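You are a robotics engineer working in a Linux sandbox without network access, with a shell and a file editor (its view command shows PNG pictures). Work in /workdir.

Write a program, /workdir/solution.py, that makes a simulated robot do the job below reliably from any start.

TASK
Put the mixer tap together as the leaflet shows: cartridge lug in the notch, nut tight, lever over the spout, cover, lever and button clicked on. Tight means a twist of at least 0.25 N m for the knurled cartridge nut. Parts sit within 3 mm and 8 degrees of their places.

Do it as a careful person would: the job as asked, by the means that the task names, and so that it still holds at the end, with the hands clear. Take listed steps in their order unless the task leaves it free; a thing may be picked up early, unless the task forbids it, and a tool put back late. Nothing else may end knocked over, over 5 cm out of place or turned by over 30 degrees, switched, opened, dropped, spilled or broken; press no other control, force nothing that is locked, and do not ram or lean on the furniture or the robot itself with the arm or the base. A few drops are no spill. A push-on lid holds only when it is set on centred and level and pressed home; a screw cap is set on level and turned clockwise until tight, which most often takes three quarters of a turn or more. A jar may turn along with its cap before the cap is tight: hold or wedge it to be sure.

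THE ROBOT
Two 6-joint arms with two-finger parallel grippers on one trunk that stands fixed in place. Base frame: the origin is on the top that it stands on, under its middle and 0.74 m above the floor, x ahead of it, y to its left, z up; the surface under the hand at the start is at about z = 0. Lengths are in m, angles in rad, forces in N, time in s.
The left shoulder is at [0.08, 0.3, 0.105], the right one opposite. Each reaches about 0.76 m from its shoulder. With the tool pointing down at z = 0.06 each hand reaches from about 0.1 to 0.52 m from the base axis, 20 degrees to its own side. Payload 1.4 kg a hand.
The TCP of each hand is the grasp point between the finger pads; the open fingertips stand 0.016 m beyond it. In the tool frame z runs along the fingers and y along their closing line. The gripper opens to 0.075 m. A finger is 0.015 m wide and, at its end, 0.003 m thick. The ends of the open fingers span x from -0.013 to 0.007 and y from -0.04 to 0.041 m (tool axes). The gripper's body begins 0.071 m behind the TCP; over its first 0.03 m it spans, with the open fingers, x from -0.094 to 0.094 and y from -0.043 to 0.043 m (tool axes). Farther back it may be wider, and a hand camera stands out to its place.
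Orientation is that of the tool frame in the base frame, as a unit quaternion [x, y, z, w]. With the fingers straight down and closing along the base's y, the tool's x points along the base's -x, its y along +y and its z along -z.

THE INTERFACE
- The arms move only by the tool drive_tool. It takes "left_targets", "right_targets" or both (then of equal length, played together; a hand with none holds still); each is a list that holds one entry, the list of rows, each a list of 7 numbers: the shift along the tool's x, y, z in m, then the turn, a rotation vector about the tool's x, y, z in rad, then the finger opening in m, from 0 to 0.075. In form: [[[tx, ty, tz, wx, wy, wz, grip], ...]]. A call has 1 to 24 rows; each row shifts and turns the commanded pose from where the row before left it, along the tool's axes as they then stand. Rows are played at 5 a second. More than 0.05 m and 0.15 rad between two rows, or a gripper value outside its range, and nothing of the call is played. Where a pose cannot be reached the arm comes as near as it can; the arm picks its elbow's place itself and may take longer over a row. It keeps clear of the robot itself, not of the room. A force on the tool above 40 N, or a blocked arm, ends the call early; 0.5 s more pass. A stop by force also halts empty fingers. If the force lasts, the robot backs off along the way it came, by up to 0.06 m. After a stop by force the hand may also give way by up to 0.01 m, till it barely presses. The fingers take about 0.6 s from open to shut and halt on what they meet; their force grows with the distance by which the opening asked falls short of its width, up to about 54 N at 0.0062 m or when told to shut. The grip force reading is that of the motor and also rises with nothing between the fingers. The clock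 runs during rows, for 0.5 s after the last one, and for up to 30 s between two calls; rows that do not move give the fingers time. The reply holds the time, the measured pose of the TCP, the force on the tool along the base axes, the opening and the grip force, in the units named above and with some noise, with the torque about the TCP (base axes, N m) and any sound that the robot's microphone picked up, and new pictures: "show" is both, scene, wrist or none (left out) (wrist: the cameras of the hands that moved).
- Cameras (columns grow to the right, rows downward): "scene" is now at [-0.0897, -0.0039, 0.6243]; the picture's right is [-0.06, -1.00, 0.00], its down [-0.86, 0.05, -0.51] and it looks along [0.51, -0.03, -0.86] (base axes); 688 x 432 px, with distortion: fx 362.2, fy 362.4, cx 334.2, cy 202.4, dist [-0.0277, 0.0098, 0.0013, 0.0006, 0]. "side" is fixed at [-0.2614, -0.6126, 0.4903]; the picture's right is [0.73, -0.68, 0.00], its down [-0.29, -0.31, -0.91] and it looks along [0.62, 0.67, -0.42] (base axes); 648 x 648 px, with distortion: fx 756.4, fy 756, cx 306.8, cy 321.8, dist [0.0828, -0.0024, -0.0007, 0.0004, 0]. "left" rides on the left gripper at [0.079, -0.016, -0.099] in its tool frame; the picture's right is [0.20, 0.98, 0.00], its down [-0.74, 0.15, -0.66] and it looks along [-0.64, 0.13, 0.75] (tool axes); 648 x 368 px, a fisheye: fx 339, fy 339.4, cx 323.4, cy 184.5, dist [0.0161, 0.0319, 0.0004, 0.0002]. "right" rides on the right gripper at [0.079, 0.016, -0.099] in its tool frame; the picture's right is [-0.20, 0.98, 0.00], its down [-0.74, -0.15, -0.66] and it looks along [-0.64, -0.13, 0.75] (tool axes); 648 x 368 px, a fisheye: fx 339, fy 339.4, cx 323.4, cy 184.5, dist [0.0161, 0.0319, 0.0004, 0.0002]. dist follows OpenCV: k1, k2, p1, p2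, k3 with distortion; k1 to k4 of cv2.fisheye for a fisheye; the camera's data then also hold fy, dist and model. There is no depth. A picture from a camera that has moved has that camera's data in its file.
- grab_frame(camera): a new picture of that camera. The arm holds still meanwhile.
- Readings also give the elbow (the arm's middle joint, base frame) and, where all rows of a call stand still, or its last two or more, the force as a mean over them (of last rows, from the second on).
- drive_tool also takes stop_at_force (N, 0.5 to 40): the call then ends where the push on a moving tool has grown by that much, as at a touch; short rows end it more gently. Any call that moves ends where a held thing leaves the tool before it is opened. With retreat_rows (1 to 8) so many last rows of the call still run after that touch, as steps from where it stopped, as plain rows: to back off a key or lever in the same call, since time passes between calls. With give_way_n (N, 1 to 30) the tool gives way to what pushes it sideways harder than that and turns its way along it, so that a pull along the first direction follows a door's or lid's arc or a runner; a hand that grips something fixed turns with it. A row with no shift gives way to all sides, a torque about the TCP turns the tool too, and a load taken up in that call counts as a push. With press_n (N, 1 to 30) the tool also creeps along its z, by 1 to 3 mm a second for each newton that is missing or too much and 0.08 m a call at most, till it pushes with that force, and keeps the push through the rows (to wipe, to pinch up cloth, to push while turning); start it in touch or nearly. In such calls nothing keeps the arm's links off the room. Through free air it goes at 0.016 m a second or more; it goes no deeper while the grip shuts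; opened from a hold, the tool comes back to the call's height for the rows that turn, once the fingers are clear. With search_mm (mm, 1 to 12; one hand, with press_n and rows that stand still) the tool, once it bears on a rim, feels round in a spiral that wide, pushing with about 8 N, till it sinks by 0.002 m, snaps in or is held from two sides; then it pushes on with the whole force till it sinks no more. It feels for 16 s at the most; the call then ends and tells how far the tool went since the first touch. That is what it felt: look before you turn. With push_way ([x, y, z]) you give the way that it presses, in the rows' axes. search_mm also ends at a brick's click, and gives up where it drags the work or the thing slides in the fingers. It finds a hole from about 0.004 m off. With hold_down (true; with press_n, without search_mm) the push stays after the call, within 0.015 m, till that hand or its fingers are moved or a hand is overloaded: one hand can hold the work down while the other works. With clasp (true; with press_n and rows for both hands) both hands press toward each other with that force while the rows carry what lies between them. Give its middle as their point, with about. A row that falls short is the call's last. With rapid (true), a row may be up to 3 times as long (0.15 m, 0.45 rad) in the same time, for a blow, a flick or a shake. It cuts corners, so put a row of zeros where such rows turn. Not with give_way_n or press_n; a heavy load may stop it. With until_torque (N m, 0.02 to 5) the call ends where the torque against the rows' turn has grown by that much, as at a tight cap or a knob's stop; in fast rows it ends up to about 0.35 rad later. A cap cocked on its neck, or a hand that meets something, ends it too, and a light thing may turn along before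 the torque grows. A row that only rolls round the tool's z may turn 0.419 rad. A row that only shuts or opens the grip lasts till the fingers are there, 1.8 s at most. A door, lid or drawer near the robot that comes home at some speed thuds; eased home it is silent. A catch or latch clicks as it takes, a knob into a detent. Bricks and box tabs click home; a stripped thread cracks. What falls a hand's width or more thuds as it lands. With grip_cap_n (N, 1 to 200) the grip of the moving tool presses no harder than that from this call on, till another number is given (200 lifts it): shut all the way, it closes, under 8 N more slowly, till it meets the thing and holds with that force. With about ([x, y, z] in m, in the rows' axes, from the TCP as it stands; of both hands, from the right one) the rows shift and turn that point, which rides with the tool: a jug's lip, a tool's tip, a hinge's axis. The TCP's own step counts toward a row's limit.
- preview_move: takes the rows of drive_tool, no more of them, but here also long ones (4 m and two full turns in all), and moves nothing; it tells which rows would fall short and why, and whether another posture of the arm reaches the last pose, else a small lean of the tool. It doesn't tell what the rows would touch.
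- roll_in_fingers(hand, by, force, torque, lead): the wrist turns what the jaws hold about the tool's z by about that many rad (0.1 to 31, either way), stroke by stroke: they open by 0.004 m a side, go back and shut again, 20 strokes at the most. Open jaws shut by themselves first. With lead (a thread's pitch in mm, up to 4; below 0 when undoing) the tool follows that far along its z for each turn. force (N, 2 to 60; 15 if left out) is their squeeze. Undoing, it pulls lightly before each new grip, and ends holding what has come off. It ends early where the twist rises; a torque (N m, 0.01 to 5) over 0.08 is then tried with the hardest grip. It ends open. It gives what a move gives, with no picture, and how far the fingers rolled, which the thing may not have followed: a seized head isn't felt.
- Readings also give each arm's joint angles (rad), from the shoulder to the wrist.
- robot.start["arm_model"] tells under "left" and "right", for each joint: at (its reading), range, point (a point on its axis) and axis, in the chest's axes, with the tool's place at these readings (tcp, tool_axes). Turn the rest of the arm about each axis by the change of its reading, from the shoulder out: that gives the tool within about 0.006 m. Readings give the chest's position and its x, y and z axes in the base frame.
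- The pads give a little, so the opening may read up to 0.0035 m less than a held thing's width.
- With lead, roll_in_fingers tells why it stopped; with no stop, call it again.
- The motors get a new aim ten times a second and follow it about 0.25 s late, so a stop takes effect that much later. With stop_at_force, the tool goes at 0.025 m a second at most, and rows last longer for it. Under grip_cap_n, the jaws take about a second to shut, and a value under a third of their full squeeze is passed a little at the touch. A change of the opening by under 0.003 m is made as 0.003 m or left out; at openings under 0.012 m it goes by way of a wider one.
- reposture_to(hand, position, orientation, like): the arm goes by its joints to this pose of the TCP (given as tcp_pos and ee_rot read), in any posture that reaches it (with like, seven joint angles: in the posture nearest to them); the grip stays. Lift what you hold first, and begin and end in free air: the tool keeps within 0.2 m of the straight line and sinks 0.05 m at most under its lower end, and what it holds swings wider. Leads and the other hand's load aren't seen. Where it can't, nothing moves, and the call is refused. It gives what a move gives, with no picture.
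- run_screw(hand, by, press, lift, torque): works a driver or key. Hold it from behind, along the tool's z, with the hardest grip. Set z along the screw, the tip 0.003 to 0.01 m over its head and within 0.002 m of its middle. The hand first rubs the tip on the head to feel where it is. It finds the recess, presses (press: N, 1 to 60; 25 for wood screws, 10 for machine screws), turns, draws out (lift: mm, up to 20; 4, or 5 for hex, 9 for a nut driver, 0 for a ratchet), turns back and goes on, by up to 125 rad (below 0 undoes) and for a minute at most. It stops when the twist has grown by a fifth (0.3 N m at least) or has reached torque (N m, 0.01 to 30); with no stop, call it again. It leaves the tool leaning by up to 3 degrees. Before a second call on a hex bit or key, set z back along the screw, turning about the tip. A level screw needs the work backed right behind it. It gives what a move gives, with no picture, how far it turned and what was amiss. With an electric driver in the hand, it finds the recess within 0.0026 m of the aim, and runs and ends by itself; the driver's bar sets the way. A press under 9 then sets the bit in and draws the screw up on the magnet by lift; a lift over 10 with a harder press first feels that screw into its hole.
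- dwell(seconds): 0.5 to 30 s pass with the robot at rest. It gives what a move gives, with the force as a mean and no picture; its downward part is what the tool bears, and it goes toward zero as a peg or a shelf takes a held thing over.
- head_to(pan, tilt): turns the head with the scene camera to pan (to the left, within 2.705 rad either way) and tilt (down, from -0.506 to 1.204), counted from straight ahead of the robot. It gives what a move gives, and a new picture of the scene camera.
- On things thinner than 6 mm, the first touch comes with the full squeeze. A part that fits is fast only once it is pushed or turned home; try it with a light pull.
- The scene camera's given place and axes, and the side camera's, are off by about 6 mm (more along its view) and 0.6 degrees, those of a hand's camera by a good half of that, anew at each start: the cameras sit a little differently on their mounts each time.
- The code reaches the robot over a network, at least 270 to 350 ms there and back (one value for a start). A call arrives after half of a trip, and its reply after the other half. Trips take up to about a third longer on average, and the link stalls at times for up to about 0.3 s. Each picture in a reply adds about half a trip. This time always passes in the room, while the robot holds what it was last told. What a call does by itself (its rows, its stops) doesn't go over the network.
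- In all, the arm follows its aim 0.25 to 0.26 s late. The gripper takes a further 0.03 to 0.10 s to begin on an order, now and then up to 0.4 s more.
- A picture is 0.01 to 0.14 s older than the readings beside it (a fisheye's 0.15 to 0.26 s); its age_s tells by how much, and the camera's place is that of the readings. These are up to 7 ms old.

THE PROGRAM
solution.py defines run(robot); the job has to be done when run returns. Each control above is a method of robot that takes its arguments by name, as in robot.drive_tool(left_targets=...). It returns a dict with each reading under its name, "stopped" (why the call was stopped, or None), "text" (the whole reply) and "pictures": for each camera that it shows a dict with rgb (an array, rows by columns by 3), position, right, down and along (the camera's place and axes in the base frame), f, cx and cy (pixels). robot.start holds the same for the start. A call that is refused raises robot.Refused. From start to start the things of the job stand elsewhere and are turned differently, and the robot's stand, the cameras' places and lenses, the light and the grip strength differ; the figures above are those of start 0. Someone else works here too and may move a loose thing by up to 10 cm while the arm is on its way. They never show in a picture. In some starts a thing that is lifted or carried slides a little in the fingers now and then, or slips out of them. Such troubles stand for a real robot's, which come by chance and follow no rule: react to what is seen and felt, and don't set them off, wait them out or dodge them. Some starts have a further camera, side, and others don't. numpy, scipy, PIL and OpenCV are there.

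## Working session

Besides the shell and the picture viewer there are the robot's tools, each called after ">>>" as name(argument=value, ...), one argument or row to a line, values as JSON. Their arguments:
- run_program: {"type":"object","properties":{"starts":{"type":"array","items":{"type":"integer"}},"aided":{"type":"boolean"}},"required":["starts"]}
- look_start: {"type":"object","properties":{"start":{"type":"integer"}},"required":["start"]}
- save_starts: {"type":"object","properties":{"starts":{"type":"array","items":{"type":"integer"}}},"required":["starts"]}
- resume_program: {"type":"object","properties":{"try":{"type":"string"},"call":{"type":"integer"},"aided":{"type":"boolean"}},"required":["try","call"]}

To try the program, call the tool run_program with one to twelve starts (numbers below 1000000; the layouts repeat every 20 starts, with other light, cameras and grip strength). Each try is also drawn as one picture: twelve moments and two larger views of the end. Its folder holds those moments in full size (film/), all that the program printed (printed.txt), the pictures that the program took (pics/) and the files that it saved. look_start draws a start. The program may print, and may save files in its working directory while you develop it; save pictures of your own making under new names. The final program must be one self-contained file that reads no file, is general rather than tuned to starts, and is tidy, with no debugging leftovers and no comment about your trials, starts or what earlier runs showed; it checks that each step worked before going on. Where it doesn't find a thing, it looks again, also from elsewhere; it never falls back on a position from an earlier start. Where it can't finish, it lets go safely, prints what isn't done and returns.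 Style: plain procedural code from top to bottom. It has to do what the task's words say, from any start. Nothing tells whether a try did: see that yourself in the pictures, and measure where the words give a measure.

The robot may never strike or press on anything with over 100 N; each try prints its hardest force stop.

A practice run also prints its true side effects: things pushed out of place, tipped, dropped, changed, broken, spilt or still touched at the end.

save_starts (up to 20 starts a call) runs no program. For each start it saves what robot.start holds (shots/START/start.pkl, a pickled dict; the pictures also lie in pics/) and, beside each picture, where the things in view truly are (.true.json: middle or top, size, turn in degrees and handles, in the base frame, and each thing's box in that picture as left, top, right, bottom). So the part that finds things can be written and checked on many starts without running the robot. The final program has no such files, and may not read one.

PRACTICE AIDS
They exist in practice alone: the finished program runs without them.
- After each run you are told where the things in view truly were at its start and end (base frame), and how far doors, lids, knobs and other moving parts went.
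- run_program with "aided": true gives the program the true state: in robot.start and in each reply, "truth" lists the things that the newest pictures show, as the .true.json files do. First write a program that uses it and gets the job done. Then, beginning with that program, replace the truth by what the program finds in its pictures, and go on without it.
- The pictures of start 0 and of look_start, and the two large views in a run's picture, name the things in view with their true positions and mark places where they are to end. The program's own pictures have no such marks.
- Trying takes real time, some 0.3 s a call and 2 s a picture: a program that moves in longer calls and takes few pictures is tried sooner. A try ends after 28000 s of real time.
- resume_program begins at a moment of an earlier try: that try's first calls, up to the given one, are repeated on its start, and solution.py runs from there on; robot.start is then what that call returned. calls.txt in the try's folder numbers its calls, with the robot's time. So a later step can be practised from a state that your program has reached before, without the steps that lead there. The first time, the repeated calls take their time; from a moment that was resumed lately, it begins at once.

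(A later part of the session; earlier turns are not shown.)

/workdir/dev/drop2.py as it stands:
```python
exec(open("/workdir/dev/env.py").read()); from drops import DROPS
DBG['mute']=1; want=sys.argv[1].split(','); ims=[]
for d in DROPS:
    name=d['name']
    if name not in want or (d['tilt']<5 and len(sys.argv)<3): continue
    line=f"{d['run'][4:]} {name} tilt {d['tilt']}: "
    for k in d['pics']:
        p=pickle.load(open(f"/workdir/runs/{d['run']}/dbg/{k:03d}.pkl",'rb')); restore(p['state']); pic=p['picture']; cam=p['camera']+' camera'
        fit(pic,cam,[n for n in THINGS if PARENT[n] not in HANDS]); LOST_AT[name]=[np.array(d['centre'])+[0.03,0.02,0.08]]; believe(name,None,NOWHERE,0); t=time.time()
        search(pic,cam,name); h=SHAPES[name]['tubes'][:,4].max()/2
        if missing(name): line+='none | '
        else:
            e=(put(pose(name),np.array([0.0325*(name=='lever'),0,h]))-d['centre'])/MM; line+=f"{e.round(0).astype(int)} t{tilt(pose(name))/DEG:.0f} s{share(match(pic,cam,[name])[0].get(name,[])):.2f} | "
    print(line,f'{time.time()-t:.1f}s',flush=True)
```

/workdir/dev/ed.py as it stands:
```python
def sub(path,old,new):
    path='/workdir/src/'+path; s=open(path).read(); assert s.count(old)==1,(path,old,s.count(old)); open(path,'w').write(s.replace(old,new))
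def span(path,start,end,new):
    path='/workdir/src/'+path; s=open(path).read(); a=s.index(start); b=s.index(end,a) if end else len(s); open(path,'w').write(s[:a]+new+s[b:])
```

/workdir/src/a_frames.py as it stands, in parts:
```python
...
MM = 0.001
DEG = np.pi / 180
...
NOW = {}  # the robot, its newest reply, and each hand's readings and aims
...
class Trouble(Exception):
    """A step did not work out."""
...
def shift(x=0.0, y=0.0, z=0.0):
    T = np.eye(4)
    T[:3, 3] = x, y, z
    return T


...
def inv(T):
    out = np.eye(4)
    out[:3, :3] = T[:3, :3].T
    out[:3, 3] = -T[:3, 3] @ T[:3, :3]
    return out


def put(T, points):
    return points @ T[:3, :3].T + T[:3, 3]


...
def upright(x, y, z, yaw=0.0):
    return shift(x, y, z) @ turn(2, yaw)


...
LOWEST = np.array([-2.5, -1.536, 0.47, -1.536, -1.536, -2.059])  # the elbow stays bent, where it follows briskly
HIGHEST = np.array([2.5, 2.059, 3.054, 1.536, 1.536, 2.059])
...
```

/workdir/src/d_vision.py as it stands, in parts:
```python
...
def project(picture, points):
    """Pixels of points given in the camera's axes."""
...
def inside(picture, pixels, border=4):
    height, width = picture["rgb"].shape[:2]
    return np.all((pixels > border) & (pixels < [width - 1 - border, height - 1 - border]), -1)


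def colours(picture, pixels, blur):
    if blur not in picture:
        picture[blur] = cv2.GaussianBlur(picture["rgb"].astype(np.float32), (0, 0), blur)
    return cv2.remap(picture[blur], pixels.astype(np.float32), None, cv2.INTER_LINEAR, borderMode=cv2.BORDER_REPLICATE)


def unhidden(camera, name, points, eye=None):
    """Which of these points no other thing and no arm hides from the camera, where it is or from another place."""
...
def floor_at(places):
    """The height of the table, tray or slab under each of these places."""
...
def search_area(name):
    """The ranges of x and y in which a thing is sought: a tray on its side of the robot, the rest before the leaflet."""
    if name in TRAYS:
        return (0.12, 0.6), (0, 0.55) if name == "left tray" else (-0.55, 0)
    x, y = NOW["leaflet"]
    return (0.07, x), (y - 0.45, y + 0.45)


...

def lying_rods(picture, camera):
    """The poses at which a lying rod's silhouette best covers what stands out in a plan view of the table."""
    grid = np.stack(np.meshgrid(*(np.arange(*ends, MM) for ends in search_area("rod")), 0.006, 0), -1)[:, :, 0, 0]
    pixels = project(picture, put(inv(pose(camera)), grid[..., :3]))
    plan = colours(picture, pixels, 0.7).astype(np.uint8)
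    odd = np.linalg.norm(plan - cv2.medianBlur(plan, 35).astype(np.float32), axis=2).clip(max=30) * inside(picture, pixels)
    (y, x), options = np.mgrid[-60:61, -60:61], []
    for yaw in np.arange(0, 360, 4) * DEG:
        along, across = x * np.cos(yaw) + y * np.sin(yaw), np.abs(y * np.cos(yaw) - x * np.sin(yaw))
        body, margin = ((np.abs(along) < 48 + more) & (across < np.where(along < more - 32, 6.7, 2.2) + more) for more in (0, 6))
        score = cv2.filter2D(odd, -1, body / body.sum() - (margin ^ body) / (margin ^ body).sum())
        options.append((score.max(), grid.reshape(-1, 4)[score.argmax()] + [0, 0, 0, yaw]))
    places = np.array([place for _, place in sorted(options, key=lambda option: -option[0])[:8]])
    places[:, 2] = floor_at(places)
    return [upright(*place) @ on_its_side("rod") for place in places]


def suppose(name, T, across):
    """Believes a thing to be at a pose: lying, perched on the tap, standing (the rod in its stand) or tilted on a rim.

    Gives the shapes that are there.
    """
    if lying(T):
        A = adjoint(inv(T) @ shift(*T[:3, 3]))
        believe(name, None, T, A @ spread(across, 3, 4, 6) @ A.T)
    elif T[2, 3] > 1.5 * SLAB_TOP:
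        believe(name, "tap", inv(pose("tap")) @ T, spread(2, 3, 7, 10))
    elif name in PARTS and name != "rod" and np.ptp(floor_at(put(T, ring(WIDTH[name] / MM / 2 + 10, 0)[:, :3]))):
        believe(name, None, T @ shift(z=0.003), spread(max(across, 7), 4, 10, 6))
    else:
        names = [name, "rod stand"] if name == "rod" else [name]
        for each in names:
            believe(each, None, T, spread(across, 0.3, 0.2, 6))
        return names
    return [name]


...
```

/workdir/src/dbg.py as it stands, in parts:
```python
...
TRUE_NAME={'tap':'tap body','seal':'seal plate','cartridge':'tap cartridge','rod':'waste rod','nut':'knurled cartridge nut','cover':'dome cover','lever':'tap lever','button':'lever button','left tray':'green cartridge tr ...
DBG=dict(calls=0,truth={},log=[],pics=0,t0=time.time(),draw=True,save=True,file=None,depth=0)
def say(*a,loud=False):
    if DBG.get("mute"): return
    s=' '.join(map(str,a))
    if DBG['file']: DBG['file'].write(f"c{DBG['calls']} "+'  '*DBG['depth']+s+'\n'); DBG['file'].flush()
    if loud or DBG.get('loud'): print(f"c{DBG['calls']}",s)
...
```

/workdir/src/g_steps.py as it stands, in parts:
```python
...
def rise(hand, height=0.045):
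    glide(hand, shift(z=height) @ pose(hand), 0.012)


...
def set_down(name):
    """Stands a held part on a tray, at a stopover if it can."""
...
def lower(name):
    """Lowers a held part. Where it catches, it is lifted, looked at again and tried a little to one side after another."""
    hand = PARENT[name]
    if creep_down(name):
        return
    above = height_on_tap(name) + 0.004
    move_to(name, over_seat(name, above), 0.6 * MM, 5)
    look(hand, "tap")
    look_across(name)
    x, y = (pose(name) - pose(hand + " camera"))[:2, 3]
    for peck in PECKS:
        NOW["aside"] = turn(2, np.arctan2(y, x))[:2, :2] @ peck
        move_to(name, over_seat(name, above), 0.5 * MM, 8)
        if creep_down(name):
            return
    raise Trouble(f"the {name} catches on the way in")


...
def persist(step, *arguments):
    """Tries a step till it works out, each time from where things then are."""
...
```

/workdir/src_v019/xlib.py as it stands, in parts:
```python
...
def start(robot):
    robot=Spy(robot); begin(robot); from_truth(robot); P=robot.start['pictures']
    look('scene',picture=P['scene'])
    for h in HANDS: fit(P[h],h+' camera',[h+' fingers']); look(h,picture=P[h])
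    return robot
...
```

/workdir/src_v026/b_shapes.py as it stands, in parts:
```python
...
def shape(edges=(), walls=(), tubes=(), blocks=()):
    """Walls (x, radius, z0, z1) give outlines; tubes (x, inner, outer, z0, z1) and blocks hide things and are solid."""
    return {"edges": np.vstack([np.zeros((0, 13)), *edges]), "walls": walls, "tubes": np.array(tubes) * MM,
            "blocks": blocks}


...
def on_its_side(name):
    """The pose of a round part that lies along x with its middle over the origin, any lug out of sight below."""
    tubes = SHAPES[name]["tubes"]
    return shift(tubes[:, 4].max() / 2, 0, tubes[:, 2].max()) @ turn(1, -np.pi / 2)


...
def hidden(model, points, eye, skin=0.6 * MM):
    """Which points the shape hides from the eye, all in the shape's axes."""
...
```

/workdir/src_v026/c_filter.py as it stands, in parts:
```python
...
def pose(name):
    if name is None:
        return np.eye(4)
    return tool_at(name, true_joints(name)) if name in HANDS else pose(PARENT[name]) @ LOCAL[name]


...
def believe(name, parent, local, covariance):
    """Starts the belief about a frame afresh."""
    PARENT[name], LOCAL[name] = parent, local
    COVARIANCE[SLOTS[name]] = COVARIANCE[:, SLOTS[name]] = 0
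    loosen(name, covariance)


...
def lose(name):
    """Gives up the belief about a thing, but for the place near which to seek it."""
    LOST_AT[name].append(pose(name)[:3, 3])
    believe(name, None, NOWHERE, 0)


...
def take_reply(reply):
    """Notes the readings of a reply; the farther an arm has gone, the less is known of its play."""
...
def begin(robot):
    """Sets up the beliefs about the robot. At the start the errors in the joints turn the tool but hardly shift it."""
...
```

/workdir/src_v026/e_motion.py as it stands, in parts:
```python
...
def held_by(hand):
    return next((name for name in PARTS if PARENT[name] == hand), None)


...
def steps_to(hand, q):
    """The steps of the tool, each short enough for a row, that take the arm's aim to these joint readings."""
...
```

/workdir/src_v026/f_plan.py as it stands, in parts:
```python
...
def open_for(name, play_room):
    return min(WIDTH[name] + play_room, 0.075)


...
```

View /workdir/pics/m.png

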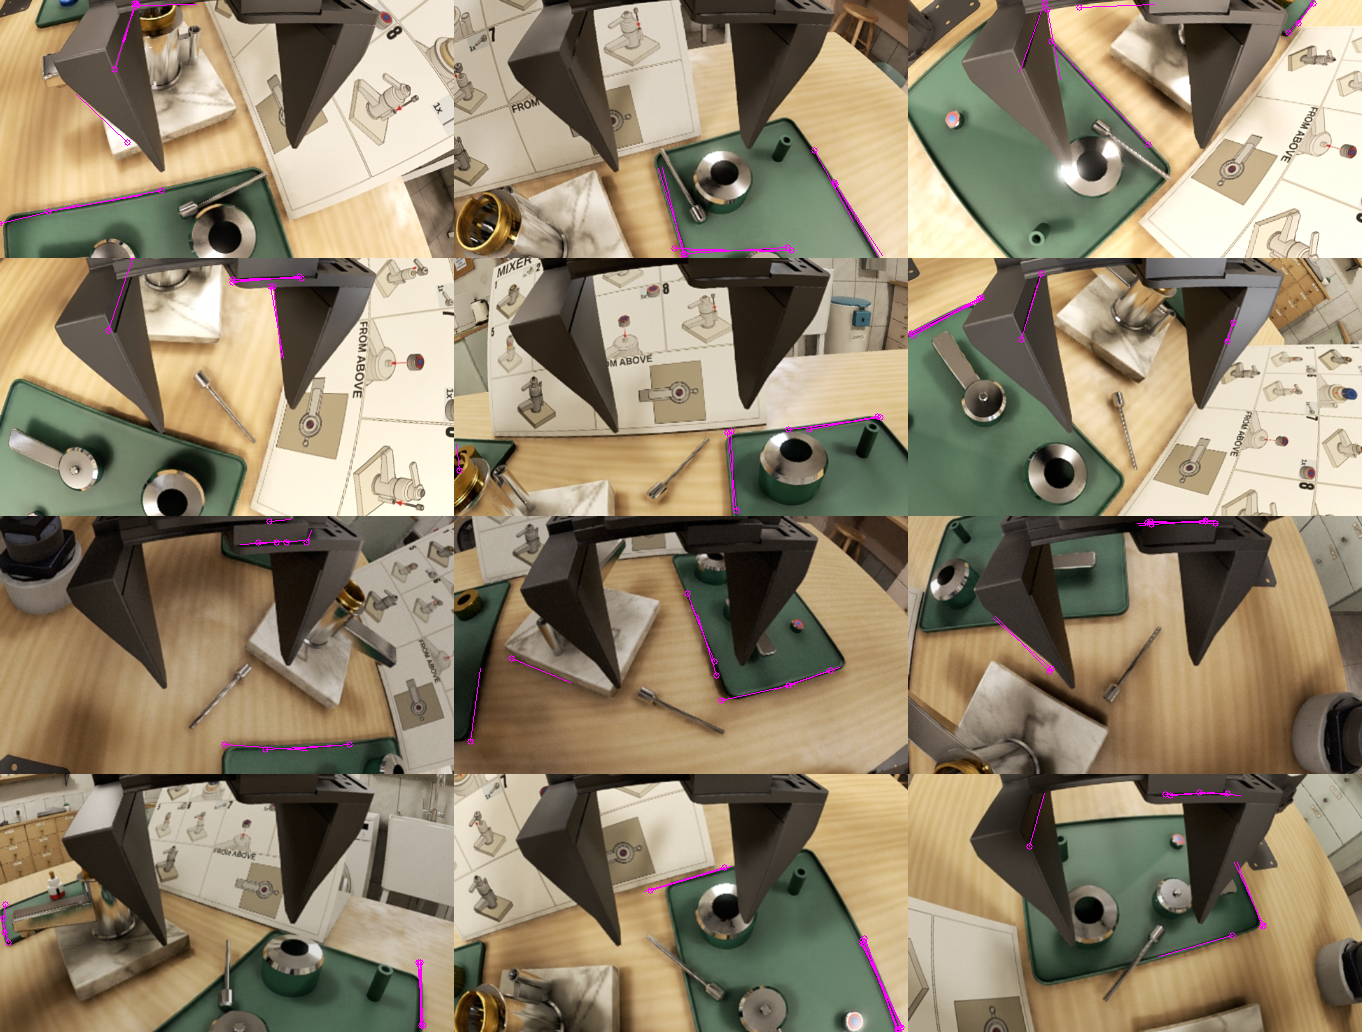

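```bash
cd /workdir; python3 - <<'E'
import sys; sys.path.insert(0,'dev')
from ed import *
span('d_vision.py','def lying_rods','def suppose','''def lying_rods(picture, camera):
    """The poses at which a lying rod best covers what stands out in a plan view of the table, away from all rims."""
    grid = np.stack(np.meshgrid(*(np.arange(*ends, MM) for ends in search_area("rod")), 0.006), -1)[:, :, 0]
    pixels, coarse = project(picture, put(inv(pose(camera)), grid)), grid[::3, ::3]
    plan = colours(picture, pixels, 0.7).astype(np.uint8)
    floor, clear = (test(coarse.reshape(-1, 3)).reshape(coarse.shape[:2]).astype(np.float32)
                    for test in (floor_at, lambda points: unhidden(camera, "rod", points)))
    clear = cv2.erode(clear, np.ones((3, 3))) * (cv2.morphologyEx(floor, cv2.MORPH_GRADIENT, np.ones((5, 5))) == 0)
    odd = np.linalg.norm(plan - cv2.medianBlur(plan, 35).astype(np.float32), axis=2).clip(max=60)
    odd *= cv2.resize(clear, odd.shape[::-1]) * inside(picture, pixels)
    DBG["odd"] = odd
    (y, x), options = np.mgrid[-60:61, -60:61], []
    for yaw in np.arange(0, 360, 4) * DEG:
        along, across = x * np.cos(yaw) + y * np.sin(yaw), np.abs(y * np.cos(yaw) - x * np.sin(yaw))
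        scores = []
        for middle, length, radius in ((-40, 8, 6.7), (-12, 20, 2.2), (28, 20, 2.2)):
            body, margin = (np.abs(along - middle) < length) & (across < radius), (np.abs(along - middle) < length) & (np.abs(across - radius - 5) < 3)
            scores.append(cv2.filter2D(odd, -1, body / body.sum() - margin / margin.sum()).clip(min=0))
        score = np.prod(scores, 0)
        options.append((score.max(), [*grid.reshape(-1, 3)[score.argmax()], yaw]))
    places = np.array([place for _, place in sorted(options, key=lambda option: -option[0])[:8]])
    places[:, 2] = floor_at(places)
    return [upright(*place) @ on_its_side("rod") for place in places]


''')
E
python3 dev/drop3.py
```

```text
start15 11: f 0.05 | f -0.02 | T 0.27 | f -0.08 | f -0.12 | f 0.03 | f -0.03 | f -0.02 | 
start15 12: f -0.02 | f -0.01 | f -0.06 | f -0.03 | f -0.06 | f 0.03 | f 0.03 | T 0.32 | 
start15 13: f 0.10 | f -0.00 | f 0.05 | f 0.05 | f 0.07 | f 0.09 | f -0.03 | f 0.05 | 
start15 14: f -0.06 | f -0.06 | f -0.01 | f 0.00 | f 0.03 | f -0.07 | T 0.30 | f -0.09 | 
start15 15: n 0.23 | T 0.32 | n 0.07 | T 0.24 | f 0.11 | f -0.15 | f -0.16 | f -0.08 | 
start15 16: f 0.03 | f -0.02 | f -0.09 | f 0.01 | f 0.01 | f 0.11 | n -0.01 | f 0.11 | 
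start2 11: T 0.24 | T 0.23 | f -0.08 | f -0.04 | f -0.05 | f -0.02 | T 0.13 | T 0.23 | 
start2 12: n 0.17 | n 0.18 | T 0.18 | n -0.01 | n -0.02 | n -0.05 | T 0.15 | n 0.10 | 
start2 13: f 0.03 | f 0.03 | f -0.02 | n 0.13 | f 0.00 | n 0.29 | f -0.01 | T 0.10 | 
start2 14: f 0.05 | f -0.01 | f 0.00 | f 0.04 | f 0.04 | f -0.02 | T 0.19 | T 0.20 | 
start2 15: f 0.01 | f -0.09 | f -0.06 | f -0.10 | f -0.10 | T 0.24 | f -0.03 | T 0.24 | 
start2 16: f 0.08 | T 0.26 | T 0.26 | f -0.02 | f 0.07 | T 0.26 | f 0.09 | f -0.02 | 
start5 11: n 0.26 | T 0.26 | f 0.08 | T 0.15 | f 0.07 | f 0.09 | f 0.06 | T 0.14 | 
start5 12: T 0.24 | T 0.23 | T 0.09 | T 0.10 | T 0.09 | T 0.24 | f 0.04 | f 0.07 | 
start5 13: f 0.13 | T 0.08 | T 0.24 | f 0.07 | f 0.02 | T 0.09 | f 0.13 | T 0.24 | 
start5 14: T 0.22 | T 0.25 | T 0.14 | T 0.14 | T 0.26 | T 0.14 | T 0.10 | n 0.19 | 
start5 15: T 0.13 | T 0.23 | T 0.11 | T 0.25 | T 0.23 | n 0.13 | T 0.11 | T 0.26 | 
start5 16: T 0.26 | T 0.26 | T 0.15 | T 0.15 | T 0.14 | T 0.26 | T 0.15 | T 0.26 | 
start8 11: f 0.22 | f 0.09 | f 0.24 | f 0.04 | f 0.11 | n 0.26 | f 0.08 | n 0.26 | 
start8 12: f 0.01 | f 0.00 | f 0.01 | f -0.07 | f -0.05 | f -0.02 | f -0.21 | f 0.17 | 
start8 13: f 0.06 | f 0.07 | f 0.09 | f 0.10 | f 0.07 | f 0.14 | f 0.02 | T 0.25 | 
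start8 14: f 0.05 | f 0.01 | f -0.02 | f -0.02 | f 0.02 | f -0.02 | f -0.00 | f -0.01 | 
start8 15: f 0.02 | f -0.01 | f 0.01 | f 0.04 | f 0.01 | f -0.02 | T 0.24 | n 0.15 | 
start8 16: f 0.14 | f 0.12 | f 0.13 | f 0.11 | f 0.13 | f 0.09 | T 0.26 | f -0.00 | 
```

```bash
cd /workdir; python3 - <<'E'
import sys; sys.path.insert(0,'dev')
from ed import *
span('d_vision.py','def lying_rods','def suppose','''def oddities(picture, camera, grid):
    """How much each point of a 1 mm grid on the table stands out from its surroundings; 0 at rims and where hidden."""
    pixels, coarse = project(picture, put(inv(pose(camera)), grid)), grid[::3, ::3]
    floor, clear = (values.reshape(coarse.shape[:2]).astype(np.float32)
                    for values in (floor_at(np.vstack(coarse)), unhidden(camera, "rod", np.vstack(coarse))))
    clear = cv2.erode(clear, np.ones((3, 3))) * (cv2.morphologyEx(floor, cv2.MORPH_GRADIENT, np.ones((5, 5))) == 0)
    plan = colours(picture, pixels, 0.7)
    odd = np.linalg.norm(plan - cv2.medianBlur(plan.astype(np.uint8), 35), axis=2).clip(max=60)
    return odd * cv2.resize(clear, odd.shape[::-1]) * inside(picture, pixels)


def lying_rods(picture, camera):
    """The poses of a lying rod at which its knob and both halves of its shaft stand out best."""
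    grid = np.stack(np.meshgrid(*(np.arange(*ends, MM) for ends in search_area("rod")), 0.006), -1)[:, :, 0]
    odd, (y, x), options = oddities(picture, camera, grid), np.mgrid[-55:56, -55:56], []
    for yaw in np.arange(0, 360, 4) * DEG:
        along, across, score = x * np.cos(yaw) + y * np.sin(yaw), np.abs(y * np.cos(yaw) - x * np.sin(yaw)), 1
        for middle, half, radius in ((-40, 8, 6.7), (-12, 20, 2.2), (28, 20, 2.2)):
            body, margin = (np.abs(along - middle) < half) & [across < radius, np.abs(across - radius - 5) < 3]
            score = score * cv2.filter2D(odd, -1, body / body.sum() - margin / margin.sum()).clip(min=0)
        options.append((score.max(), *np.vstack(grid)[score.argmax()], yaw))
    places = np.array(sorted(options)[-12:])[:, 1:]
    places[:, 2] = floor_at(places)
    return [upright(*place) @ on_its_side("rod") for place in places]


''')
sub('g_steps.py','''    raise Trouble(f"the {name} catches on the way in")
''','''    if name != "rod":
        rise(hand)
        set_down(name)
        lose(name)
    lose("tap")
    raise Trouble(f"the {name} catches on the way in")
''')
sub('g_steps.py','''    """Lowers a held part. Where it catches, it is lifted, looked at again and tried a little to one side after another."""
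''','''    """Lowers a held part. Where it catches, it is lifted, looked at again and tried a little to one side after another.

    If none of that helps, what is believed about the part and the tap is given up.
    """
''')
E
python3 dev/drop2.py rod
cat > src/x3.py <<'E'


def main(robot):
    begin(robot); R=np.random.default_rng(int(abs(robot.start['left_tcp_pos'][0]*1e4+robot.start['right_tcp_pos'][2]*1e7)))
    real_travel,real_play=travel,play; todo=set(DROP)
    def cut(hand,aims,grip=None,**k):
        name=held_by(hand); rows=[]; frac=R.uniform(*FRAC); n=max(int(len(aims)*frac)-3,0)
        for i,a in enumerate(np.clip(aims,LOWEST,HIGHEST)[:n+4]):
            rows+=[[*s,0 if i<n else open_for(name,0.01)] for s in steps_to(hand,a)]; NOW[hand+' aim']=a
        for f in range(0,len(rows),24): take_reply(robot.drive_tool(**{hand+'_targets':[rows[f:f+24]]}))
        NOW[hand+' grip']=open_for(name,0.01); take_reply(robot.dwell(seconds=1.5)); lose(name); DBG['dropped']=name,frac
        raise Trouble('dev drop')
    def travel2(hand,*a,**k):
        if held_by(hand) in todo: todo.remove(held_by(hand)); globals()['play']=cut
        try: real_travel(hand,*a,**k)
        finally: globals()['play']=real_play
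    globals()['travel']=travel2
    real_look=look
    def look2(camera,*a,**k):
        try: return real_look(camera,*a,**k)
        finally:
            if DBG.get('dropped') and TRUE_NAME[DBG['dropped'][0]] in DBG['fresh']:
                name,frac=DBG.pop('dropped'); t=DBG['truth'][TRUE_NAME[name]]
                say('DROPPED',name,f'{frac:.2f}',t['centre'],t['foot_top_z'],'tilt',t['tilt'],'yaw',t['yaw'],'pics',DBG['pics'],DBG['pics']+2,loud=True)
    globals()['look']=look2
    persist(calibrate)
    for name in ORDER:
        try:
            persist(fit_part,name); say('OK',name,loud=name in DROP)
            if name=='nut' and 'cover' in ORDER: persist(screw_nut)
        except Trouble as e:
            say('FAILED',name,e,loud=True)
            if name!='rod': break
            try: persist(clear_hands)
            except Trouble: break
            believe('rod',None,shift(3,3,0),0)
DROP=('rod','cartridge','nut'); ORDER=('rod','seal','cartridge','nut'); FRAC=(0.45,0.8)
E
./build.sh x3.py
```

```text
start15 rod tilt 91: [ 2  1 -7] t97 s0.75 | [ 0  0 -3] t91 s0.78 | none | [-1  0  0] t89 s0.75 | [ 1 -1 -2] t91 s0.77 | none |  3.6s
start2 rod tilt 87: [ 0 -1 -3] t92 s0.67 | none | [-1 -2  2] t89 s0.72 | [ 0 -1 -3] t90 s0.64 | [ 0 -1  1] t91 s0.66 | [ 0 -2  0] t90 s0.70 |  4.6s
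start5 rod tilt 87: [-4 -5  1] t91 s0.63 | [0 1 0] t92 s0.69 | [10 10 -6] t96 s0.56 | [ 1  0 -5] t90 s0.70 | [ 6  5 -4] t95 s0.69 | [ 0 -1  3] t90 s0.71 |  4.5s
start8 rod tilt 92: [ 1  0 -2] t90 s0.75 | [  3   1 -11] t95 s0.67 | [ 0  0 -2] t91 s0.69 | none | [-11 -12  -1] t87 s0.60 | [ 1 -1 -3] t90 s0.70 |  3.9s
```

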